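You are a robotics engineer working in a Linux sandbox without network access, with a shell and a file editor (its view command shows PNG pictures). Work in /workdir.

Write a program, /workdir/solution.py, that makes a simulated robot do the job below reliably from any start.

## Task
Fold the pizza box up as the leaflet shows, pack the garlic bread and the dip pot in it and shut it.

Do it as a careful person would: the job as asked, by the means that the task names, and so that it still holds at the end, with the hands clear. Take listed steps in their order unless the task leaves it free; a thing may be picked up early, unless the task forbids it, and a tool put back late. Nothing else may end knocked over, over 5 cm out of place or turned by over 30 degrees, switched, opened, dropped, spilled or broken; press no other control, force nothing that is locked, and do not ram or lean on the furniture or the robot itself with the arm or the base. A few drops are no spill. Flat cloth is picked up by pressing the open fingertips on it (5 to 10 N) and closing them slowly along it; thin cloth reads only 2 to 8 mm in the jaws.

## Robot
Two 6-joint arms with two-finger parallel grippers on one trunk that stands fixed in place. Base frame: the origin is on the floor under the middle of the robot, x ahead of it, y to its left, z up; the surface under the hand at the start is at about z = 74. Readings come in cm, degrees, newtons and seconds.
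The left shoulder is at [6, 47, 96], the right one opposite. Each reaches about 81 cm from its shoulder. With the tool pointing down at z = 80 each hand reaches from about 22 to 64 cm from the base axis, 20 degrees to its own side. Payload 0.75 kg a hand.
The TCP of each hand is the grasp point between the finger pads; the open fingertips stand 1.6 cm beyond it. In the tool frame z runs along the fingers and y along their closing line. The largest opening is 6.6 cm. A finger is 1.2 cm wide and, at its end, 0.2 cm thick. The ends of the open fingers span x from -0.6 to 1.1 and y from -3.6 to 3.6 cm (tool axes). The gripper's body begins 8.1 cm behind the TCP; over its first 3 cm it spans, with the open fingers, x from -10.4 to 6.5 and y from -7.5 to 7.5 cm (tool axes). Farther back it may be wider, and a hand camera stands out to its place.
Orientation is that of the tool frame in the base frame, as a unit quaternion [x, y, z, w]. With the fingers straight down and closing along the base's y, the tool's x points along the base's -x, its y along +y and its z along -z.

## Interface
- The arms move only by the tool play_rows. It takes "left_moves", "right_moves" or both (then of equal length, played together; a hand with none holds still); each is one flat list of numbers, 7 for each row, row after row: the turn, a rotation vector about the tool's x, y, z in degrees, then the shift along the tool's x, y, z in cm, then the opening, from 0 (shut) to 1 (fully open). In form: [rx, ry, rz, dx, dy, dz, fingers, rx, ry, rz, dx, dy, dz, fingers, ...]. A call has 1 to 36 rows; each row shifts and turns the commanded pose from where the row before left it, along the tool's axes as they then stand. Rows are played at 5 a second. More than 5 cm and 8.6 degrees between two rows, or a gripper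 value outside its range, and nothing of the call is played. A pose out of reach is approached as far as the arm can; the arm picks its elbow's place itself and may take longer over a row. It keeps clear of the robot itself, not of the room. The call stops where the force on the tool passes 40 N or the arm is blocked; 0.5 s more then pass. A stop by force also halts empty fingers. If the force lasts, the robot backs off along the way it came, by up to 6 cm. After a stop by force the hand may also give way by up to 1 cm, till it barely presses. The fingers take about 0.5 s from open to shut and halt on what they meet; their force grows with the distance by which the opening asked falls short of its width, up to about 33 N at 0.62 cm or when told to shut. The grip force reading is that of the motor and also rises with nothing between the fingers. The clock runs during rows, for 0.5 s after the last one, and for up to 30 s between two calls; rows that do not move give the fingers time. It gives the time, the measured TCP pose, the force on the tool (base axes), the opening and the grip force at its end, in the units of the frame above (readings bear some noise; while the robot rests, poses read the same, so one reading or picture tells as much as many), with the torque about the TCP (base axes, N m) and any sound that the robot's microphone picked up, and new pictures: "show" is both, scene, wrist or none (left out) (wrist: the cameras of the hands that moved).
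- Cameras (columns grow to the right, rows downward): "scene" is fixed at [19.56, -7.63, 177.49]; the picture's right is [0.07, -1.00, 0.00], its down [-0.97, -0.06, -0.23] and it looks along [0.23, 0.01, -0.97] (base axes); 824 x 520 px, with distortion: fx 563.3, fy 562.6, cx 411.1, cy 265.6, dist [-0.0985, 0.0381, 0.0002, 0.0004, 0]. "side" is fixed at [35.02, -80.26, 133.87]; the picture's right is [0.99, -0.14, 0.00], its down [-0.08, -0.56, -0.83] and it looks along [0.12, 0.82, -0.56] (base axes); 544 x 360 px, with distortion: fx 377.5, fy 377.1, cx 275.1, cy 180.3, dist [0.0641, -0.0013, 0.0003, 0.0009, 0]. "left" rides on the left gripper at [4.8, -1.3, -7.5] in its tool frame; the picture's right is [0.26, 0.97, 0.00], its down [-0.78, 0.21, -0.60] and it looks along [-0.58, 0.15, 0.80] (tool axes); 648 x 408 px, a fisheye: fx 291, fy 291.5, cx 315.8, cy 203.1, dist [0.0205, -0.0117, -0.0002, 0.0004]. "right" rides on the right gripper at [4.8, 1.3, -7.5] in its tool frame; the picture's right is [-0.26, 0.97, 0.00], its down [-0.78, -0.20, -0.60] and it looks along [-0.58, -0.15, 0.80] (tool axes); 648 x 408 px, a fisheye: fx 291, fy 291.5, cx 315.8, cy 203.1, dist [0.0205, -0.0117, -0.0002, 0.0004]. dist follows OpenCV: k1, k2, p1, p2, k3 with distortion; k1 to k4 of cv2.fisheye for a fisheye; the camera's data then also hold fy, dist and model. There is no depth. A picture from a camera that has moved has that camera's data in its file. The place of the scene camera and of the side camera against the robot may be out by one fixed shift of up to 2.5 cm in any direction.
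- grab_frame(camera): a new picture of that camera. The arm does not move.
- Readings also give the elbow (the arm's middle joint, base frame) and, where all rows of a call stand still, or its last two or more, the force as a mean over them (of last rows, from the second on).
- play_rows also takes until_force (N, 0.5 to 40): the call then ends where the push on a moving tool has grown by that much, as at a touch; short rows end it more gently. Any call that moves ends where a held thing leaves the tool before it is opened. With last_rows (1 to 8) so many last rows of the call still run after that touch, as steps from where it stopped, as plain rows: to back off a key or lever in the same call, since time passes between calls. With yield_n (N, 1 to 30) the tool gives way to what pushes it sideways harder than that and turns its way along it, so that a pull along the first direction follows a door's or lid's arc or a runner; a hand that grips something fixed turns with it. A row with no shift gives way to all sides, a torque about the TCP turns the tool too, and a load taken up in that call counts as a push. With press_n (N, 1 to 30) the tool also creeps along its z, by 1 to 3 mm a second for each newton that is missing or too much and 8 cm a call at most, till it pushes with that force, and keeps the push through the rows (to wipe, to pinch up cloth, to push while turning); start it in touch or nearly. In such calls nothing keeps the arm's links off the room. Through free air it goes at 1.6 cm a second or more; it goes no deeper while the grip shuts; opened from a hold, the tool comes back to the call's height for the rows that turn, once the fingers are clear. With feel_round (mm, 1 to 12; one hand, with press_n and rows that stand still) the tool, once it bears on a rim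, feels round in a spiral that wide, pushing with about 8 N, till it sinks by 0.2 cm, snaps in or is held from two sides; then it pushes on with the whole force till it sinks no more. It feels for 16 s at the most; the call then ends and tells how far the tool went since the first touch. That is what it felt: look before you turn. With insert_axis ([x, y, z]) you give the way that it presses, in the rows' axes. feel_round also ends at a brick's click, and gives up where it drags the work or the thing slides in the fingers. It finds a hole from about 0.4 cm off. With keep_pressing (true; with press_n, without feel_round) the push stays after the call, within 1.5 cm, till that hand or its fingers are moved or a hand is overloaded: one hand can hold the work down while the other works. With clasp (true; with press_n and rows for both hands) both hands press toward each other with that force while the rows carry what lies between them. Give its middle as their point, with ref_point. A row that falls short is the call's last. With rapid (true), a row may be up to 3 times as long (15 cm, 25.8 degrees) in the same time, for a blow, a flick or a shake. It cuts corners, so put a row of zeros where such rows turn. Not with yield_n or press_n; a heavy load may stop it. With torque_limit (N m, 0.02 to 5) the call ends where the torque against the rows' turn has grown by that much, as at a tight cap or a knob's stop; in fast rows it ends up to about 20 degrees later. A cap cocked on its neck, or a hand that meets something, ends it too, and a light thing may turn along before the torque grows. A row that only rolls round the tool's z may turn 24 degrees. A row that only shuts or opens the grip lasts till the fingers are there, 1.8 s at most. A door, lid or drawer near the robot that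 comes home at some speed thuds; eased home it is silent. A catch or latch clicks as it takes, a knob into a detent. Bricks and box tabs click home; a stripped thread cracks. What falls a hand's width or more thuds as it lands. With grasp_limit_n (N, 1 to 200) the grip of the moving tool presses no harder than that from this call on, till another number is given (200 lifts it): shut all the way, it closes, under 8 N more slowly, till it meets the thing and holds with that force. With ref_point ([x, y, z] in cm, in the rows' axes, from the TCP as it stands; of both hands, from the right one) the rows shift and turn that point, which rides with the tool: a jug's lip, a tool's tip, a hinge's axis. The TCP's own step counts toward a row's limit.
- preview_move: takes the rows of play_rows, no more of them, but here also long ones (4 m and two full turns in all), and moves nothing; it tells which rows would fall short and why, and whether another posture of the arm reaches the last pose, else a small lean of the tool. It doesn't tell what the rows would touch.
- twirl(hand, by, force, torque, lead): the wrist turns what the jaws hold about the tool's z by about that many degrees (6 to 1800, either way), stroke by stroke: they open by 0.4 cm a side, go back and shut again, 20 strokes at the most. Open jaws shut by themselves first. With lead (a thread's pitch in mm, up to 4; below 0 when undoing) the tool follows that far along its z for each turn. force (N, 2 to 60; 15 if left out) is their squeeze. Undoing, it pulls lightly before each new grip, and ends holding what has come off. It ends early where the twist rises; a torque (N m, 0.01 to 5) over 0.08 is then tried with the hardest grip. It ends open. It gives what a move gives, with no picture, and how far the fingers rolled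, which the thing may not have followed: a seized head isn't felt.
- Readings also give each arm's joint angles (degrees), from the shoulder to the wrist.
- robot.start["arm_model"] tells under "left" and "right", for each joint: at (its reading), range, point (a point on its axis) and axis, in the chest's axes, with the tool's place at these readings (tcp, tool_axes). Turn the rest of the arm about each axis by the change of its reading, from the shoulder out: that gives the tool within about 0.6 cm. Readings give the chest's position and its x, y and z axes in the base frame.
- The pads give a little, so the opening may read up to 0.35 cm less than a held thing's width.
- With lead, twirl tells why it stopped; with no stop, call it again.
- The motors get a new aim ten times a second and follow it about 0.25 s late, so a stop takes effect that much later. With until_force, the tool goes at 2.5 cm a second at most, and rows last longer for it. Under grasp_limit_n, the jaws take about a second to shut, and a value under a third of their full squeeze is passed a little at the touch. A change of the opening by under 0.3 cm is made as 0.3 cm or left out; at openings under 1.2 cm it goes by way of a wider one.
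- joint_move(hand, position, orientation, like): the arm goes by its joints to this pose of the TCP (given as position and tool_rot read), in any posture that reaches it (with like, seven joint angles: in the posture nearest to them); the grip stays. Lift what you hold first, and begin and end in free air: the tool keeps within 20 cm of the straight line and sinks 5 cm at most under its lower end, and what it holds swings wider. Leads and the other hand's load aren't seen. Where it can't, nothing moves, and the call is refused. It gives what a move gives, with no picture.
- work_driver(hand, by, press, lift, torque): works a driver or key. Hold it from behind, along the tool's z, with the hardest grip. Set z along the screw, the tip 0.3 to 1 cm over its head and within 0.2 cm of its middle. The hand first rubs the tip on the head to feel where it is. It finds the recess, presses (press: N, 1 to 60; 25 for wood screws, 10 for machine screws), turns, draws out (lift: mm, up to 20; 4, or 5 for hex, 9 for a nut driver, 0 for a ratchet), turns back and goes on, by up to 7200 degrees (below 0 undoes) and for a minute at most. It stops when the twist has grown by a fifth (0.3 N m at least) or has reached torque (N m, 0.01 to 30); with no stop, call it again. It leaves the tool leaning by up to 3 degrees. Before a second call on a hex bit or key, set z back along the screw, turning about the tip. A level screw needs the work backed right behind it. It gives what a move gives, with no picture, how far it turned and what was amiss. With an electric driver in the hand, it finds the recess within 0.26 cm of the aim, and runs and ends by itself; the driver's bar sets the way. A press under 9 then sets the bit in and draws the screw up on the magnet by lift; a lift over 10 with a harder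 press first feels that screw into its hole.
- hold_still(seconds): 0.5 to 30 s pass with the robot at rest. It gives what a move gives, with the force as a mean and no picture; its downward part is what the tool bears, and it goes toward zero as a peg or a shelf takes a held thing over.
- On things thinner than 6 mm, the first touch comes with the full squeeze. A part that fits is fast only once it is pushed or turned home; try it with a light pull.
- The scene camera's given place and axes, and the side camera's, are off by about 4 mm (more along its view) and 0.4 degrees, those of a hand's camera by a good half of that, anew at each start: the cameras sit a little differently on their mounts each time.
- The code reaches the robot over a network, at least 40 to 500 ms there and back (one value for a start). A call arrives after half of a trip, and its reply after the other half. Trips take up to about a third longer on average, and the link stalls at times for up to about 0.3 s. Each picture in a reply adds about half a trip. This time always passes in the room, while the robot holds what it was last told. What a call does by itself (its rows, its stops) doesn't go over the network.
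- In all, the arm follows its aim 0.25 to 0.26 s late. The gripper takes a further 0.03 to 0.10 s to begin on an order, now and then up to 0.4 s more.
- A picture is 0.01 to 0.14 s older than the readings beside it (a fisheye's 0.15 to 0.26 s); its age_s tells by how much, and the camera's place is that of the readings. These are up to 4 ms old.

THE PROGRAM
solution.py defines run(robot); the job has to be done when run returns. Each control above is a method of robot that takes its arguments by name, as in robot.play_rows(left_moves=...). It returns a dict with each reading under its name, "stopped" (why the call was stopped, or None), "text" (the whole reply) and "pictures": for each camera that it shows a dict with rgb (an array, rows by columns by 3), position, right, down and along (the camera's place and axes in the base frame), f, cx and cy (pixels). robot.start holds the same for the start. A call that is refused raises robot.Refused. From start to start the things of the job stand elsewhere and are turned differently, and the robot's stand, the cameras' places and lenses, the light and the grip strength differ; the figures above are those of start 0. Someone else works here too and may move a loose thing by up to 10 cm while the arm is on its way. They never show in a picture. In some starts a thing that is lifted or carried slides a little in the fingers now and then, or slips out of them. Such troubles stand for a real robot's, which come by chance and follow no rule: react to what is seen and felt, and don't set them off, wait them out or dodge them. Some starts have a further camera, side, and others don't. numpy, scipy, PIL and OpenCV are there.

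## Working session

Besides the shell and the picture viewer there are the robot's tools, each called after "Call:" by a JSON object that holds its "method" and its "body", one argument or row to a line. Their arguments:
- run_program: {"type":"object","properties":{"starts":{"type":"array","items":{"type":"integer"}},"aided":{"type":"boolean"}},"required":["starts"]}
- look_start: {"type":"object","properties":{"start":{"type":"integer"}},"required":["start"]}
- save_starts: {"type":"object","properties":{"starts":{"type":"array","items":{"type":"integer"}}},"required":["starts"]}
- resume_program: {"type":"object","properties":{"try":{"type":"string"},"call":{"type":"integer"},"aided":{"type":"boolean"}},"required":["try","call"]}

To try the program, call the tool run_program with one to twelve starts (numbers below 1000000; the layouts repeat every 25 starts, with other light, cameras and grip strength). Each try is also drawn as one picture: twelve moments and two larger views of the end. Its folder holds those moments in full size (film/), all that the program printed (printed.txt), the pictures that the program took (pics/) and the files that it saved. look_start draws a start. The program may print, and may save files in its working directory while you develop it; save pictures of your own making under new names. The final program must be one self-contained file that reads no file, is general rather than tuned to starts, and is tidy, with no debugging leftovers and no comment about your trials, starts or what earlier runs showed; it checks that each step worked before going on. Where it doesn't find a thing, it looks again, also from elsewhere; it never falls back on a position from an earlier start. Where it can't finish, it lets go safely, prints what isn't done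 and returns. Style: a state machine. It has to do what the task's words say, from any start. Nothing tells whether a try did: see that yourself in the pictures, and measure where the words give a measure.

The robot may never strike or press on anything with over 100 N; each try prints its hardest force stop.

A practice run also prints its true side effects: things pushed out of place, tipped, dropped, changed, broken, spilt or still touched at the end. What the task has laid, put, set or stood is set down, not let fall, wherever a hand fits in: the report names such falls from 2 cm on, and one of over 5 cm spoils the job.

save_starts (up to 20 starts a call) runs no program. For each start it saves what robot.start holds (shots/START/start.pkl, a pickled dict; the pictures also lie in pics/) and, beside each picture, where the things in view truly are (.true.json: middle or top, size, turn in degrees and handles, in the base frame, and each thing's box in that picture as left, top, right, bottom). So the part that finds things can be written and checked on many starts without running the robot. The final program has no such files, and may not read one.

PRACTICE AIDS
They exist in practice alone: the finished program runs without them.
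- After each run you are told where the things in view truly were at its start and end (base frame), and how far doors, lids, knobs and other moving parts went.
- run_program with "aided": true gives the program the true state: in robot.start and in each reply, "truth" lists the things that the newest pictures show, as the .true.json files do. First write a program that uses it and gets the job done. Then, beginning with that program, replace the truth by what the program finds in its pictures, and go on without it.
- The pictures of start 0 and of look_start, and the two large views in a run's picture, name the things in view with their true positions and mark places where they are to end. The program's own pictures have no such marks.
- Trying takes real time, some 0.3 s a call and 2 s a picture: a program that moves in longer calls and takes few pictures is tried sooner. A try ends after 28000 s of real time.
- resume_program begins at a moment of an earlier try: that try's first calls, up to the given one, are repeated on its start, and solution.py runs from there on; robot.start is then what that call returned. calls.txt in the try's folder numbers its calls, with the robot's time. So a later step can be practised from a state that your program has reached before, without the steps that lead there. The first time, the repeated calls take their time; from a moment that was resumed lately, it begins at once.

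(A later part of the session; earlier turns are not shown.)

View /workdir/m1.png

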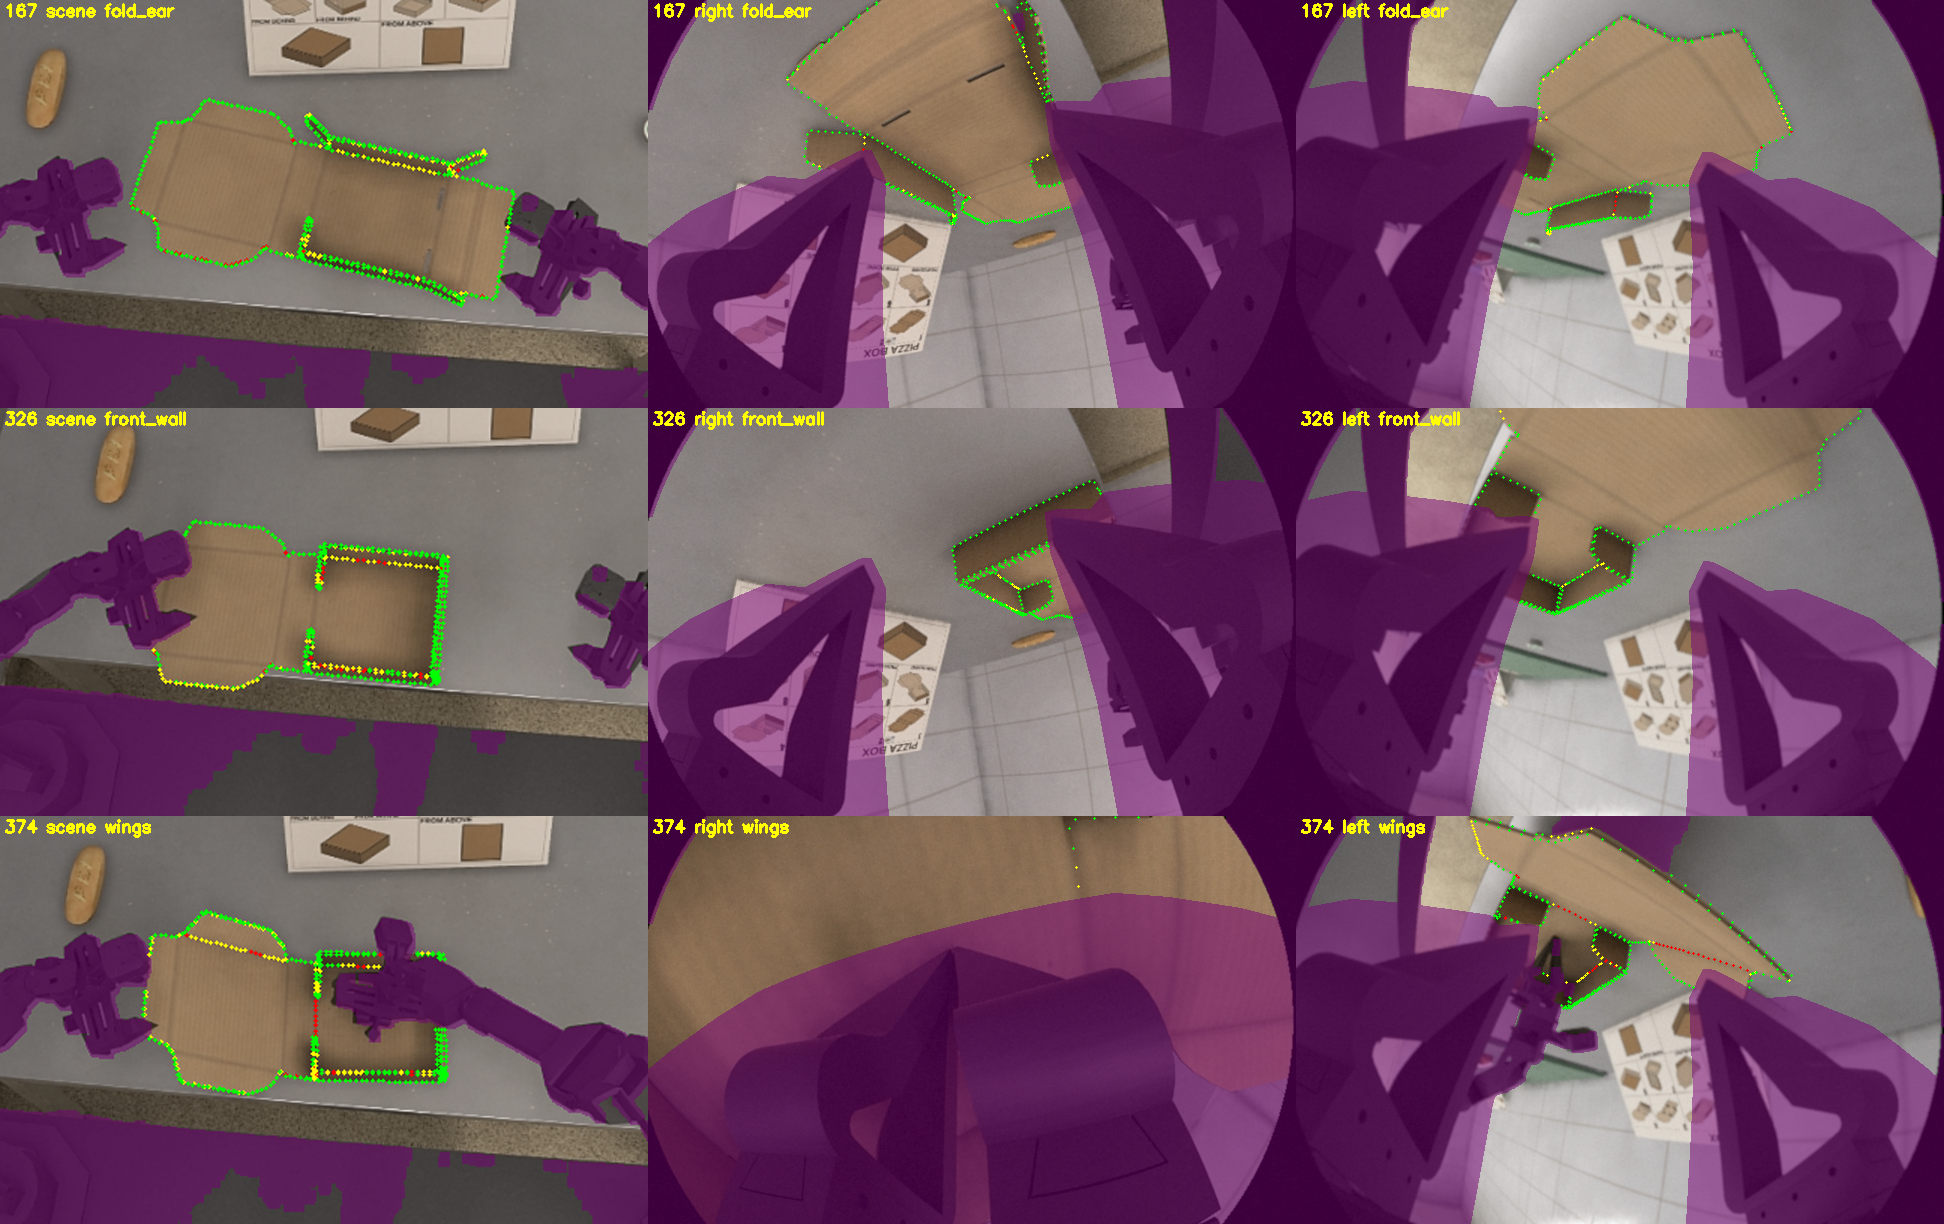

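```bash
cd /workdir; wc -l src/*.py dev/*.py; cat mk.sh; cat src/e_eyes.py
```

```text
    72 src/a_geom.py
   292 src/b_arm.py
   237 src/c_see.py
    71 src/d_box.py
   310 src/e_eyes.py
   229 src/f_act.py
   535 src/g_job.py
    26 dev/a3.py
    37 dev/a4.py
    33 dev/a5.py
   117 dev/aid.py
    11 dev/al.py
    26 dev/clear.py
     8 dev/e1.py
    19 dev/e2.py
    29 dev/e3.py
    23 dev/e4.py
    22 dev/e5.py
    17 dev/e6.py
    57 dev/f0.py
    66 dev/f1.py
    56 dev/fit0.py
    51 dev/g0.py
    60 dev/g1.py
    51 dev/g2.py
    45 dev/g3.py
    42 dev/g4.py
    40 dev/h0.py
    24 dev/h1.py
   124 dev/lib.py
    10 dev/r.py
    32 dev/t0.py
    56 dev/tools.py
    21 dev/x1.py
    21 dev/x10.py
    18 dev/x11.py
    11 dev/x12.py
    22 dev/x13.py
    17 dev/x14.py
    14 dev/x15.py
    12 dev/x16.py
    25 dev/x17.py
     8 dev/x18.py
    19 dev/x2.py
    21 dev/x3.py
    17 dev/x4.py
    27 dev/x5.py
    26 dev/x6.py
    14 dev/x7.py
    14 dev/x8.py
    22 dev/x9.py
    29 dev/y1.py
    22 dev/y2.py
    27 dev/y3.py
    22 dev/y4.py
    24 dev/y5.py
    44 dev/y6.py
    50 dev/y7.py
    21 dev/y8.py
    30 dev/y9.py
  3426 total
#!/bin/bash
# usage: mk.sh 'python code of run()'
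cd /workdir; cat src/[a-g]_*.py dev/aid.py > solution.py; echo "$1" >> solution.py; python3 -m py_compile solution.py
# ---------------------------------------------------------------- following the box in the pictures

def panel_edges(spacing=0.8):
    """Points round all panels: the panel, place, tangent and outward way of each, and whether it is on the panel's crease."""
    def on_crease(point, name):
        _, crease, way, outline = PANELS[name]
        low, high = np.min(outline, 0) - 0.1, np.max(outline, 0) + 0.1
        return abs((point - crease) @ way) < 0.1 and np.all((point > low) & (point < high))

    rows = []
    for index, (name, (parent, _, _, outline)) in enumerate(PANELS.items()):
        outline = np.array(outline, float)
        for a, b in zip(outline, np.roll(outline, -1, 0)):
            count = max(1, round(np.linalg.norm(b - a) / spacing))
            tangent = np.array([*(b - a) / count, 0])
            for point in a + np.outer(np.arange(count) + 0.5, tangent[:2]):
                shared = any(on_crease(point, child) for child in CREASES if PANELS[child][0] == name)
                rows.append((index, [*point, 0], tangent, unit(cross(tangent, Z)), bool(parent) and on_crease(point, name), shared))
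    return [np.array(column) for column in zip(*rows)]


EDGE_PANEL, EDGE_POINT, EDGE_TANGENT, EDGE_OUT, EDGE_CREASE, EDGE_SHARED = panel_edges()
PANEL_STARTS = np.flatnonzero(np.diff(EDGE_PANEL)) + 1
PANEL_LOW, PANEL_HIGH = (np.array([f(panel[3], 0) for panel in PANELS.values()]) for f in (np.min, np.max))
PROFILE = np.arange(-6.0, 7.0)


class Solid:
    """The panels and edges of a box in the base frame."""

    def __init__(self, box):
        self.R, self.t = (np.array(part) for part in zip(*(box.frame(name) for name in PANELS)))
        R = self.R[EDGE_PANEL]
        self.points, self.tangents, self.outs = (np.einsum("nij,nj->ni", R, v) for v in (EDGE_POINT, EDGE_TANGENT, EDGE_OUT))
        self.points += self.t[EDGE_PANEL]
        self.normals = R[:, :, 2]
        folded = np.array([abs(box.angles.get(name, 0)) > 25 for name in PANELS])
        self.sharp = ~EDGE_SHARED & (~EDGE_CREASE | folded[EDGE_PANEL])

    def hides(self, eye, points, owners=None):
        """Which points lie behind a panel other than their own."""
        start = np.einsum("pj,pjk->pk", eye - self.t, self.R)[:, None]
        rays = (points - eye) @ self.R
        share = -start[..., 2] / (rays[..., 2] + 1e-12)
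        hits = start[..., :2] + share[..., None] * rays[..., :2]
        inside = ((hits > PANEL_LOW[:, None]) & (hits < PANEL_HIGH[:, None])).all(2)
        inside &= (share > 0) & (np.abs(rays[..., 2]) * (1 - share) > 0.05)
        if owners is not None:
            inside[owners, np.arange(len(points))] = False
        return inside.any(0)


def remap(layer, pixels):
    pixels = pixels.astype(np.float32)
    return cv2.remap(layer, pixels[..., 0], pixels[..., 1], cv2.INTER_LINEAR)


class Sight:
    """A view made ready for comparing with a box: what is card, what is not, and what the robot hides."""

    def __init__(self, view, error, grey):
        view.balance(grey)
        self.view, self.camera = view, view.camera(error)
        own = self.fingers(view, error) if view.arm else np.zeros(view.light.shape, bool)
        brown = (view.brown > 0.14) & ~own
        self.level = np.percentile(view.light[brown if brown.sum() > 2000 else ~own], 70)
        light = view.light / self.level
        dark = own | (light < 0.13) | ((light < 0.45) & (view.brown < 0.08))
        self.clear = 1 - cv2.dilate(cv2.morphologyEx(dark.astype(np.uint8), cv2.MORPH_OPEN, np.ones((4, 4))), np.ones((4, 4))).astype(np.float32)
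        self.layers = np.dstack([np.log(light + 0.1), view.brown, self.clear]).astype(np.float32)
        self.card = cv2.resize(np.clip((view.brown - 0.1) / 0.04, -1, 1) * self.clear, None, fx=0.5, fy=0.5, interpolation=cv2.INTER_AREA)
        self.weight = 0.4 if view.arm else 1.0

    @staticmethod
    def fingers(view, error):
        """Where a hand camera sees its own fingers."""
        mask = np.zeros(view.light.shape, np.uint8)
        sections = ((1.85, -0.35, 1.05, 0.35), (-1.5, -1.7, 1.85, 1.7), (-3.0, -2.4, 3.0, 3.3), (-7.2, -4.0, 3.8, 4.4))
        for side, (a, b) in itertools.product((1, -1), zip(sections, sections[1:])):
            corners = np.array([(x, side * (view.width / 2 + y), z) for z, low, high, thick in (a, b)
                                for x in (low, high) for y in (-0.12, thick)])
            points = corners[:, None] + np.linspace(0, 1, 5)[:, None, None, None] * (corners - corners[:, None])
            pixels = view.mount.moved(error[:3], error[3:6]).project(points.reshape(-1, 3))
            cv2.fillConvexPoly(mask, cv2.convexHull(np.round(pixels).astype(np.int32)), 1)
        return mask > 0

    def silhouette(self, solid, camera):
        mask = np.zeros(self.card.shape, np.uint8)
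        pixels = np.round(np.clip(camera.project(solid.points), -2000, 2000) * 8 - 4).astype(np.int32)
        for outline in np.split(pixels, PANEL_STARTS):
            cv2.fillPoly(mask, [outline], 1, shift=4)
        return mask

    def overlap(self, mask):
        """How much more card than other things the outline holds."""
        return 4 * self.weight ** 2 * cv2.mean(self.card, mask)[0] * cv2.countNonZero(mask)

    def edges(self, solid, camera, mask, slack, chosen=True):
        """The visible edge points, and the steps in the picture across them.

        Gives their numbers, faces, pixels, normals and lengths, the step between samples, and the steps' heights."""
        index = np.flatnonzero(solid.sharp & chosen)
        sight = camera.position - solid.points[index]
        face = np.sign((sight * solid.normals[index]).sum(1)) * CARD / 2
        rim = (sight * solid.outs[index]).sum(1) > 0
        outer = np.r_[~rim, np.ones(rim.sum(), bool)]
        index, face = np.r_[index, index[rim]], np.r_[face, -face[rim]]
        points = solid.points[index] + face[:, None] * solid.normals[index]
        at = camera.project(points)
        keep = (remap(self.clear, at[None])[0] > 0.99) & ~solid.hides(camera.position, points, EDGE_PANEL[index])
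        if not keep.any():
            return None
        index, face, points, at, outer = index[keep], face[keep], points[keep], at[keep], outer[keep]
        run = camera.project(points + 0.1 * solid.tangents[index]) - at
        length = np.linalg.norm(run, axis=1) + 1e-9
        normal = np.c_[run[:, 1], -run[:, 0]] / length[:, None] * -np.sign(np.where(outer & (np.abs(face) > 0), 1, 1))[:, None]
        normal *= np.where(((camera.project(points + 0.05 * solid.outs[index]) - at) * normal).sum(1) < 0, -1, 1)[:, None]
        scale = camera.data["f"] / np.linalg.norm(points - camera.position, axis=1)
        pace = np.clip((0.8 + slack * scale) / 3, 0.6, 3.0)
        outer &= remap(mask, ((at + (3 + 0.4 * scale)[:, None] * normal) / 2)[None])[0] == 0
        line = remap(self.layers, at[:, None] + (pace[:, None] * PROFILE)[..., None] * normal[:, None])
        step = line[:, :-4] - line[:, 4:]
        shade = np.abs(step[..., 0]) / 0.3
        height = np.where(outer[:, None], np.maximum(step[..., 1] / 0.09, np.minimum(0.4, shade)), shade)
        height *= np.minimum(line[:, :-4, 2], line[:, 4:, 2]) > 0.99
        return index, face, at, normal, np.minimum(10 * length * self.weight, 5), pace, height

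    def score(self, solid, slack, chosen=True):
        mask = self.silhouette(solid, self.camera)
        score = AREA_WEIGHT * self.overlap(mask)
        found = self.edges(solid, self.camera, mask, slack, chosen) if slack else None
        if found:
            *_, length, _, height = found
            score += length @ ((np.minimum(height, 1) * (1 - (PROFILE[2:-2] / 5.5) ** 2)).max(1) - 0.35)
        return score

    def matches(self, solid, camera, slack):
        """Edge points in their panels' coordinates, with the pixels, normals and weights of the edges found at them."""
        found = self.edges(solid, camera, self.silhouette(solid, camera), slack)
        if not found:
            return None
        index, face, at, normal, length, pace, height = found
        offset, top, inside = peaks(height * (1 - 0.5 * (PROFILE[2:-2] / 5.5) ** 2), PROFILE[2:-2])
        good = inside & (top > 0.3)
        weight = np.sqrt(length / 5 * np.minimum(top, 1) * np.where(EDGE_CREASE[index], 0.4, 1)) / np.maximum(1, 1.2 * pace)
        return (EDGE_PANEL[index][good], (EDGE_POINT[index] + np.outer(face, Z))[good],
                (at + (offset * pace)[:, None] * normal)[good], normal[good], weight[good])


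AREA_WEIGHT = 0.12


def below(crease):
    """The numbers of the panels that move with a crease."""
    names = [crease]
    for name in CREASES:
        if PANELS[name][0] in names:
            names.append(name)
    return [list(PANELS).index(name) for name in names]


def search_place(sights, box, step):
    """Shift and turn the box till its outline holds most card."""
    def score(place):
        solid = Solid(Box(place, box.angles))
        return sum(sight.score(solid, 0) for sight in sights)

    place, best = box.place, score(box.place)
    while step > 0.1:
        swing = np.r_[turn(Z * place[2])[:2, 0] * 8 * np.radians(3), 3]
        trials = [place + sign * step * way for way in (X, Y, swing) for sign in (1, -1)]
        scores = [score(trial) for trial in trials]
        if max(scores) > best:
            place, best = trials[np.argmax(scores)], max(scores)
        else:
            step /= 2
    return Box(place, box.angles)


def search_angles(sights, box, ranges):
    """Try each crease through its range, also with the next panel keeping its direction."""
    ways = [{name: 1} for name in CREASES if name in ranges]
    ways += [{PANELS[name][0]: 1, name: -1} for name in CREASES if name in ranges and PANELS[name][0] in ranges and "ear" not in name]
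    for _ in range(3):
        before = box
        for way in ways:
            first = next(iter(way))
            chosen = np.isin(EDGE_PANEL, below(first))
            pace = 2.0 if first in ("back", "lid") else 3.5
            trials = []
            for change in np.arange(-50, 51) * pace:
                angles = {name: box.angles[name] + change * share for name, share in way.items()}
                if all(ranges[name][0] - pace / 2 <= a <= ranges[name][1] + pace / 2 for name, a in angles.items()):
                    trials.append(box.but(**angles))
            box = max(trials, key=lambda trial: (lambda solid: sum(sight.score(solid, 0.25, chosen) for sight in sights))(Solid(trial)))
        if len(ways) == 1 or box.angles == before.angles:
            break
    return box


def refine(sights, box, spread):
    """Fit the place and all creases to the edges; the hand cameras may be off by a little."""
    start = np.r_[box.place, [box.angles[name] for name in CREASES]]
    size = len(start)
    prior = np.r_[1, 1, 2, [spread[name] for name in CREASES], np.concatenate([[0.1] * 3 + [0.25] * 3 if s.view.arm else [0.04] * 3 + [0.02] * 3 for s in sights])]
    x = np.zeros(len(prior))

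    def boxed(x):
        return Box(start[:3] + x[:3], dict(zip(CREASES, start[3:] + x[3:size])))

    def camera(i, x):
        return sights[i].camera.moved(*x[size + 6 * i:size + 6 * i + 6].reshape(2, 3))

    for slack in (0.4, 0.3, 0.2, 0.15):
        solid = Solid(boxed(x))
        found = {i: m for i, sight in enumerate(sights) if (m := sight.matches(solid, camera(i, x), slack))}

        def misfit(x):
            box = boxed(x)
            R, t = (np.array(part) for part in zip(*(box.frame(name) for name in PANELS)))
            return np.concatenate([[]] + [weight * edge_misfit(camera(i, x), np.einsum("nij,nj->ni", R[panel], local) + t[panel], pixels, normals)
                                          for i, (panel, local, pixels, normals, weight) in found.items()])

        error = misfit(x)
        J = np.stack([misfit(x + 0.01 * way) - error for way in np.eye(len(x))], 1) / 0.01
        step = np.zeros(len(x))
        for _ in range(4):
            trust = 0.25 / (1 + ((error + J @ step) / (3 * slack)) ** 2)
            normal = (J.T * trust) @ J + np.diag(prior ** -2.0)
            step = -np.linalg.solve(normal, (J.T * trust) @ error + x / prior ** 2)
        x = x + step
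    return boxed(x), np.sqrt(np.diag(np.linalg.inv(normal)))[:size]


# ---------------------------------------------------------------- seeing

SIZES = {"garlic bread": (14.0, 5.4, 2.4), "dip pot": (5.2, 5.2, 2.2)}
# Where the left hand looks at the flat blank from: fingertips (y from the blank's middle), the tool's z and x.
LOOKOUTS = (((36, 20, 26), (0, -0.1, -1), (-1, -0.2, 0)), ((34, 16, 16), (0, -0.6, -1), (-1, 0.5, 0)),
            ((32, 17, 20), (0.1, -0.7, -1), (-0.2, 1, 0)), ((42, 22, 14), (0.2, -0.3, -1), (0.6, 1, 0)),
            ((30, 24, 22), (0.4, -0.2, -1), (-1, 1, 0)))


class Thing:
    """The bread or the pot: the middle of its underside and the way its length lies."""

    def __init__(self, name, centre, angle):
        self.name, self.centre, self.angle = name, np.asarray(centre, float), angle
        self.length, self.width, self.height = SIZES[name]
        self.along, self.across, _ = turn(Z * angle).T

    def ends(self):
        return [turn(Z * a) @ self.along for a in range(0, 360, 180 if self.length > self.width else 30)]

    def outline(self):
        a = np.arange(7.5, 360, 15)[:, None]
        return self.centre + self.along * (cos(a) * self.width + np.sign(cos(a)) * (self.length - self.width)) / 2 + self.across * sin(a) * self.width / 2

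    def distance(self, other):
        swing = np.linalg.norm(cross(self.along, other.along)) * (self.length - self.width) / 2
        return np.linalg.norm(self.centre - other.centre) + swing


class Eyes:
    """Keeps track of the box, the bread and the pot."""

    def __init__(self, rig):
        self.rig, self.box, self.errors, self.greys, self.doubt = rig, None, {}, {}, np.zeros(3)

    def survey(self):
        """Find the flat blank, and calibrate the cameras and the arms on it."""
        views = [self.rig.picture(name) for name in self.rig.cameras if name not in HANDS]
        for view in views:
            view.balance(view.table_colour(view.given, (42, 0)))
        place, _ = match_blank(views[0], views[0].given, np.r_[-60:61:3, 120:241:3])
        middle = on_table(place, 8 * Y)[1]
        for tip, z, x in LOOKOUTS:
            paths = {}
            for arm in self.rig.arms.values():
                mirror = np.array([1, arm.side, 1])
                paths[arm] = [Pose(mirror * tip + [0, middle, TABLE], tool_axes(mirror * z, mirror * x), OPENING)]
            self.rig.move(paths, free=True)
            for name in HANDS:
                views.append(self.rig.picture(name))
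                views[-1].balance(views[-1].table_colour(views[-1].given, place))
        place, self.errors, share = calibrate(views, place)
        for name, arm in self.rig.arms.items():
            arm.offset = self.errors[name][6:]
            arm.goal = arm.now()
        self.box = Box(place)
        return share

    def expect(self, place, doubt=0.0):
        """The box has been moved to about this place."""
        self.box, self.doubt = Box(place, self.box.angles), np.zeros(3) + doubt


    def sights(self, names=None):
        views = [self.rig.picture(name) for name in names or self.rig.cameras]
        return [Sight(view, self.errors[view.name], self.greys[view.name]) for view in views]

    def look(self, ranges):
        """Find the box anew. The creases named may stand anywhere within their ranges, the others about as before."""
        sights = self.sights()
        box = self.box.but(**{name: np.clip(self.box.angles[name], *span) for name, span in ranges.items()})
        box = search_place([sight for sight in sights if not sight.view.arm], box, max(1.0, self.doubt[:2].max()))
        box = search_angles(sights, box, ranges)
        self.box, self.spread = refine(sights, box, {name: 6 if name in ranges else 1.5 for name in CREASES})
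        self.doubt = np.zeros(3)
        return self.box
```

```bash
cd /workdir; cat src/a_geom.py src/c_see.py src/d_box.py
```

```text
"""Folds the pizza box, packs the garlic bread and the dip pot in it and shuts it.

Lengths are in cm, angles in degrees, forces in N.
"""
import collections
import itertools
import re

import cv2
import numpy as np
from scipy.ndimage import map_coordinates
from scipy.optimize import least_squares
from scipy.spatial.transform import Rotation

X, Y, Z = np.eye(3)
HANDS = ("left", "right")
TABLE = 74.0
OPENING = 6.6
TIP = np.array([0.36, 0.0, 1.69])    # middle of the fingers' ends, in tool axes


class Failed(Exception):
    """A step could not be done."""


# ---------------------------------------------------------------- geometry

def unit(v):
    v = np.asarray(v, float)
    return v / np.linalg.norm(v)


def cross(a, b):
    return np.array([a[1] * b[2] - a[2] * b[1], a[2] * b[0] - a[0] * b[2], a[0] * b[1] - a[1] * b[0]])


def turn(vector):
    """Rotation matrix of a rotation vector."""
    return cv2.Rodrigues(np.radians(np.asarray(vector, float)))[0]


def turn_vector(matrix):
    return np.degrees(Rotation.from_matrix(matrix).as_rotvec())


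def sin(angle):
    return np.sin(np.radians(angle))


def cos(angle):
    return np.cos(np.radians(angle))


def tan(angle):
    return np.tan(np.radians(angle))


def tool_axes(z, x):
    """Tool orientation with the fingers along z and the hand camera towards x."""
    z = unit(z)
    x = unit(x - np.dot(x, z) * z)
    return np.stack([x, cross(z, x), z], 1)


def leaning(angle, way, x):
    """Fingers down, with the gripper's body leaning the given way."""
    return tool_axes(-Z - tan(angle) * unit(way), x)


DOWN = tool_axes(-Z, -X)


# ---------------------------------------------------------------- cameras

class Camera:
    def __init__(self, data, position, axes):
        self.data, self.position, self.axes = data, position, axes

    def moved(self, shift, rotation):
        return Camera(self.data, self.position + shift, turn(rotation) @ self.axes)

    def project(self, points):
        """Pixels of points; those behind the camera land far outside the picture."""
        local = (points - self.position) @ self.axes
        x, y, z = local[..., 0], local[..., 1], local[..., 2]
        k = self.data["dist"]
        if self.data["model"] == "fisheye":
            r = np.hypot(x, y) + 1e-9
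            t = np.minimum(np.arctan2(r, z), 1.6)
            s = t * t
            scale = t * (1 + s * (k[0] + s * (k[1] + s * (k[2] + s * k[3])))) / r
            a, b = x * scale, y * scale
        else:
            x, y = np.clip(x / np.maximum(z, 1e-3), -1.4, 1.4), np.clip(y / np.maximum(z, 1e-3), -1.4, 1.4)
            s = x * x + y * y
            scale = 1 + s * (k[0] + s * (k[1] + s * k[4]))
            a = x * scale + 2 * k[2] * x * y + k[3] * (s + 2 * x * x)
            b = y * scale + k[2] * (s + 2 * y * y) + 2 * k[3] * x * y
        return np.stack([self.data["f"] * a + self.data["cx"], self.data["fy"] * b + self.data["cy"]], -1)

    def normals(self, points, tangents, outwards):
        """Pixels of points on edges, and the edges' outward normals in the picture."""
        at = self.project(points)
        t = self.project(points + 0.05 * tangents) - at
        n = np.c_[t[:, 1], -t[:, 0]] / (np.linalg.norm(t, axis=1)[:, None] + 1e-9)
        return at, n * np.where(((self.project(points + 0.05 * outwards) - at) * n).sum(1) < 0, -1, 1)[:, None]


def sample(image, pixels, outside=0.0):
    return map_coordinates(image, [pixels[..., 1], pixels[..., 0]], order=1, cval=outside)


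def peaks(response, offsets):
    """Place and height of the highest point of each row, and whether it lies inside the row."""
    i, j = np.arange(len(response)), response.argmax(1)
    k = np.clip(j, 1, response.shape[1] - 2)
    a, b, c = response[i, k - 1], response[i, k], response[i, k + 1]
    fine = np.clip(0.5 * (a - c) / (a - 2 * b + c - 1e-9), -0.5, 0.5)
    return offsets[k] + fine * (offsets[1] - offsets[0]), b, j == k


class View:
    """A picture with the pose that the robot gives for it."""

    def __init__(self, name, picture, arm):
        self.name, self.arm, self.rgb = name, arm, picture["rgb"]
        data = {key: picture[key] for key in ("f", "fy", "cx", "cy", "dist", "model")}
        axes = np.stack([picture["right"], picture["down"], picture["along"]], 1)
        self.given = Camera(data, np.array(picture["position"], float), Rotation.from_matrix(axes).as_matrix())
        if arm:
            self.q, self.width = arm.q, arm.width
            p, R = arm.kin.pose(arm.q)
            self.mount = Camera(data, (self.given.position - p) @ R, R.T @ self.given.axes)
        self.smooth = cv2.GaussianBlur(self.rgb.astype(np.float32), (0, 0), 0.8)
        self.balance(np.ones(3))

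    def balance(self, grey):
        """Brightness and brownness of each pixel, given the colour of something grey."""
        self.colour = self.smooth * (grey.mean() / grey).astype(np.float32)
        self.light = self.colour.sum(2)
        self.brown = (self.colour[..., 0] - self.colour[..., 2]) / (self.light + 20)

    def camera(self, error):
        """The true camera; error is its shift and turn, followed for a hand camera by the joint offsets."""
        if not self.arm:
            return self.given.moved(error[:3], error[3:6])
        p, R = self.arm.kin.pose(self.q + error[6:])
        mount = self.mount.moved(error[:3], error[3:6])
        return Camera(mount.data, p + R @ mount.position, R @ mount.axes)

    def table_colour(self, camera, centre):
        """Median colour of the bare table round a place."""
        x, y = np.meshgrid(np.arange(-10, 22, 1.0), np.arange(-45, 45, 1.0))
        pixels = camera.project(np.stack([centre[0] + x, centre[1] + y, np.full(x.shape, TABLE)], -1).reshape(-1, 3))
        colours = np.stack([sample(self.smooth[..., c], pixels) for c in range(3)], 1)
        light = colours.sum(1)
        if np.count_nonzero(light > 30) < 100:
            return np.ones(3)
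        colours = colours[light > 0.55 * np.percentile(light[light > 30], 80)]
        warmth = (colours[:, 0] - colours[:, 2]) / colours.sum(1)
        return np.median(colours[warmth < np.percentile(warmth, 10) + 0.04], 0)


# ---------------------------------------------------------------- the flat blank and calibration

CARD = 0.3
HALF_OUTLINE = [(0, -19.97), (3.3, -19.97), (3.4, -20.27), (6.9, -20.27), (7.0, -19.97), (8.65, -19.97), (8.8, -15.3),
                (9.4, -15.35), (13.0, -15.35), (13.85, -13.5), (14.04, -9.3), (14.04, 9.3), (13.85, 13.1), (13.0, 14.95),
                (9.4, 14.95), (9.0, 15.2), (10.9, 16.3), (12.84, 19.7), (12.84, 30.65), (8.8, 32.25), (8.75, 32.87),
                (8.14, 32.87), (7.24, 37.02), (0, 37.02)]
OUTLINE = np.array(HALF_OUTLINE + [(-u, v) for u, v in HALF_OUTLINE[::-1]], float)


def edge_points(polygon, spacing):
    """Points along the longer edges of an anticlockwise polygon, with their outward normals."""
    points, normals = [], []
    for a, b in zip(polygon, np.roll(polygon, -1, 0)):
        length = np.linalg.norm(b - a)
        if length > 1.5:
            d = (b - a) / length
            for s in np.arange(0.4, length - 0.39, spacing):
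                points.append([*(a + s * d), 0])
                normals.append([d[1], -d[0], 0])
    return np.array(points), np.array(normals)


OUTLINE_POINTS, OUTLINE_NORMALS = edge_points(OUTLINE, 0.6)


def on_table(place, points):
    """Points of the blank in the base frame; place is its x, y and turn."""
    return points @ turn(Z * place[2]).T + [place[0], place[1], TABLE]


def table_map(view, camera, layer, cell, height=TABLE + CARD):
    """A layer of a picture laid on the table top. Rows run along x from 0, columns along y from -80."""
    x, y = np.meshgrid(np.arange(0, 90, cell), np.arange(-80, 80, cell), indexing="ij")
    pixels = camera.project(np.stack([x, y, np.full(x.shape, height)], -1)).astype(np.float32)
    return cv2.remap(layer, pixels[..., 0], pixels[..., 1], cv2.INTER_LINEAR)


def match_blank(view, camera, turns, near=None):
    """Where the blank's shape fits the brown of a picture best: its place and the fit."""
    cell, half = 0.5, 84
    lit = view.light > 0.4 * np.percentile(view.light, 75)
    evidence = table_map(view, camera, (np.clip((view.brown - 0.1) / 0.06, -1, 1) * lit).astype(np.float32), cell)
    evidence = np.pad(evidence, half)
    if near is not None:
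        i, j = int(near[0] / cell), int((near[1] + 80) / cell)
        corner = np.maximum([i - 10, j - 10], 0)
        evidence = evidence[corner[0]:i + 11 + 2 * half, corner[1]:j + 11 + 2 * half]
    else:
        corner = np.zeros(2)
    best = (-np.inf, None)
    for angle in turns:
        shape = np.zeros((2 * half + 1, 2 * half + 1), np.uint8)
        corners = OUTLINE @ turn(Z * angle)[:2, :2].T / cell + half
        cv2.fillPoly(shape, [np.round(corners[:, ::-1] * 16).astype(np.int32)], 1, shift=4)
        pattern = 2.0 * shape.astype(np.float32) - cv2.dilate(shape, np.ones((11, 11), np.uint8))
        _, score, _, (j, i) = cv2.minMaxLoc(cv2.matchTemplate(evidence, pattern, cv2.TM_CCORR))
        if score / np.abs(pattern).sum() > best[0]:
            best = (score / np.abs(pattern).sum(), np.array([(i + corner[0]) * cell, (j + corner[1]) * cell - 80, angle]))
    return best[1], best[0]


def outline_edges(view, camera, place, reach):
    """Points of the blank's outline, with the pixels and normals of the edges found near them."""
    points, outwards = on_table(place, OUTLINE_POINTS), OUTLINE_NORMALS @ turn(Z * place[2]).T
    lift = np.outer(((camera.position - points) * outwards).sum(1) < 0, Z) * CARD
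    at, n = camera.normals(points + lift, np.cross(Z, outwards), outwards)
    offsets = np.arange(-reach - 4, reach + 4.01, 0.5)
    line = at[:, None] + offsets[None, :, None] * n[:, None]
    brown, light = sample(view.brown, line), sample(view.light, line)
    response = brown[:, 5:-11] - brown[:, 11:-5]
    response[(light[:, 16:] < 0.55 * light[:, :-16]) | (brown[:, :-16] < 0.09)] = 0
    offset, height, inside = peaks(response, offsets[8:-8])
    good = inside & (height > 0.05)
    return (OUTLINE_POINTS + lift)[good], (at + offset[:, None] * n)[good], n[good]


def edge_misfit(camera, points, pixels, normals):
    return ((camera.project(points) - pixels) * normals).sum(1)


def finger_outline(width):
    """Points, tangents and outward directions of the edges near the fingertips, in tool axes."""
    rows = []
    for s in (1, -1):
        for t in np.linspace(0.3, 2.0, 6):
            rows.append(([0.1 + 0.3 * t, s * width / 2, TIP[2]], X, Z))
            rows.append(([-0.16 - 0.2 * t, s * width / 2, 1.6 - t], [-0.2, 0, -1], -X))
            rows.append(([0.88 + 0.21 * t, s * (width / 2 + 0.15 + 0.41 * t), 1.6 - t], [0.21, s * 0.41, -1], X))
    return [np.array(column, float) for column in zip(*rows)]


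def finger_edges(view, error, reach):
    points, tangents, outwards = finger_outline(view.width)
    at, n = view.mount.moved(error[:3], error[3:6]).normals(points, tangents, outwards)
    offsets = np.arange(-reach - 1, reach + 1.01, 0.25)
    light = sample(view.light, at[:, None] + offsets[None, :, None] * n[:, None])
    offset, height, good = peaks(light[:, 8:] - light[:, :-8], offsets[4:-4])
    good &= height > 25
    return points[good], (at + offset[:, None] * n)[good], n[good]


def align_view(view, camera, place):
    """The outline's edges in one view, found by shifting and turning that view's camera alone."""
    seen, _ = match_blank(view, camera, place[2] + np.arange(-9, 9.1, 1.5), near=place)
    x = np.zeros(6)
    for reach in (16, 10, 6, 3):
        points, pixels, normals = outline_edges(view, camera.moved(x[:3], x[3:]), seen, reach)
        world = on_table(seen, points)
        x = least_squares(lambda x: np.r_[edge_misfit(camera.moved(x[:3], x[3:]), world, pixels, normals), x[:3], x[3:] / 3],
                          x, loss="cauchy", f_scale=max(0.7, reach / 6), max_nfev=15).x
    return points, pixels, normals


SPREAD = {"hand": np.r_[[0.25] * 3, [0.25] * 3, 0.6, 0.4, 0.4, 1.5, 0.8, 3.0], "fixed": np.r_[[1.5] * 3, [0.4] * 3]}


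def calibrate(views, place):
    """Find the blank's place and each camera's errors together, from views of the flat blank.

    Returns the place, the errors by camera and the share of the edges that fit."""
    spread = {v.name: SPREAD["hand" if v.arm else "fixed"] for v in views}
    ends = np.cumsum([3] + [len(s) for s in spread.values()])
    slots = {name: slice(a, b) for name, a, b in zip(spread, ends, ends[1:])}
    x = np.r_[place, np.zeros(ends[-1] - 3)]
    for reach in (None, 6, 3, 3):
        if reach:
            edges = [outline_edges(v, v.camera(x[slots[v.name]]), x[:3], reach) for v in views]
        else:
            edges = [align_view(v, v.camera(x[slots[v.name]]), place) for v in views]
        fingers = [(v, finger_edges(v, x[slots[v.name]], reach or 14)) for v in views if v.arm and v.width > 6]

        def misfit(x):
            parts = [edge_misfit(v.camera(x[slots[v.name]]), on_table(x[:3], e[0]), *e[1:]) for v, e in zip(views, edges)]
            parts += [edge_misfit(v.mount.moved(*x[slots[v.name]][:6].reshape(2, 3)), *e) for v, e in fingers]
            return np.concatenate(parts)

        def cost(x):
            e, scale = misfit(x), 1.0 if reach else 3.0
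            soft = np.sign(e) * scale * np.sqrt(np.log1p((e / scale) ** 2))
            return np.r_[soft / 3, x[3:] / np.concatenate(list(spread.values()))]

        x = least_squares(cost, x, max_nfev=12).x
    return x[:3], {name: x[slot] for name, slot in slots.items()}, np.mean(np.abs(misfit(x)) < 1.2)


# ---------------------------------------------------------------- the box

def both(half):
    return half + [(-u, v) for u, v in half[::-1]]


# Panel: its parent, a point of its crease, the way from the crease to its free edge, and its outline.
# All lie in the flat blank: u runs across it, away from the robot, and v from the base towards the lid.
PANELS = {
    "base": (None, None, None, both([(9.17, -9.65), (9.17, 9.65)])),
    "front": ("base", (0, -9.65), (0, -1), both([(9.17, -14.55), (9.17, -9.65)])),
    "top": ("front", (0, -14.55), (0, -1), both([(8.8, -15.24), (8.8, -14.55)])),
    "inner": ("top", (0, -15.24), (0, -1), both([(8.65, -19.97), (8.8, -15.24)])),
    "back": ("base", (0, 9.65), (0, 1), both([(9.17, 9.65), (9.17, 14.55)])),
    "lid": ("back", (0, 14.55), (0, 1), both([(8.75, 14.55), (8.75, 32.87)])),
    "flap": ("lid", (0, 32.87), (0, 1), both([(8.14, 32.87), (7.24, 37.02)])),
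}
SIDES = {"near": -1, "far": 1}
for _name, _s in SIDES.items():
    for _part, _parent, _crease, _way, _outline in (
            ("side", "base", (9.17, 0), (1, 0), [(9.17, -9.32), (14.04, -9.32), (14.04, 9.32), (9.17, 9.32)]),
            ("front ear", _name + " side", (11.7, -9.32), (0, -1),
             [(9.4, -15.35), (13.0, -15.35), (13.85, -13.5), (14.04, -9.32), (9.4, -9.32)]),
            ("back ear", _name + " side", (11.7, 9.32), (0, 1),
             [(9.4, 9.32), (14.04, 9.32), (13.85, 13.1), (13.0, 14.95), (9.4, 14.95)]),
            ("wing", "lid", (8.7, 24), (1, 0), [(8.7, 15.1), (10.9, 16.3), (12.84, 19.7), (12.84, 30.65), (8.7, 32.25)])):
        PANELS[f"{_name} {_part}"] = (_parent, (_s * _crease[0], _crease[1]), (_s * _way[0], _way[1]),
                                      [(_s * u, v) for u, v in _outline[::_s]])
CREASES = [name for name in PANELS if name != "base"]


class Box:
    """Where the box lies and how far each crease is folded."""

    def __init__(self, place, angles=None):
        self.place = np.array(place, float)
        self.angles = {name: 0.0 for name in CREASES} | (angles or {})
        self.origin = np.array([place[0], place[1], TABLE])
        self.V = turn(Z * place[2]) @ Y
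        self.U = cross(self.V, Z) * np.sign(self.V[1])
        self.axes = np.stack([self.U, self.V, Z], 1)
        self.frames = {"base": (self.axes, self.origin + CARD / 2 * Z)}

    def but(self, **angles):
        return Box(self.place, self.angles | {name.replace("_", " "): a for name, a in angles.items()})

    def at(self, u, v, height=0.0):
        return self.origin + self.axes @ [u, v, height]

    def local(self, points):
        return (points - self.origin) @ self.axes

    def frame(self, panel):
        """Axes and origin that carry a panel's flat coordinates to where it is now."""
        if panel not in self.frames:
            parent, crease, way, _ = PANELS[panel]
            R, t = self.frame(parent)
            S, p = turn(cross([*way, 0], Z) * self.angles[panel]), np.array([*crease, 0])
            self.frames[panel] = (R @ S, t + R @ (p - S @ p))
        return self.frames[panel]

    def on(self, panel, points):
        R, t = self.frame(panel)
        return np.asarray(points, float) @ R.T + t

    def corners(self, panel):
        return self.on(panel, [(u, v, 0) for u, v in PANELS[panel][3]])

    def height(self):
        return max(self.corners(panel)[:, 2].max() for panel in PANELS) - TABLE
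```

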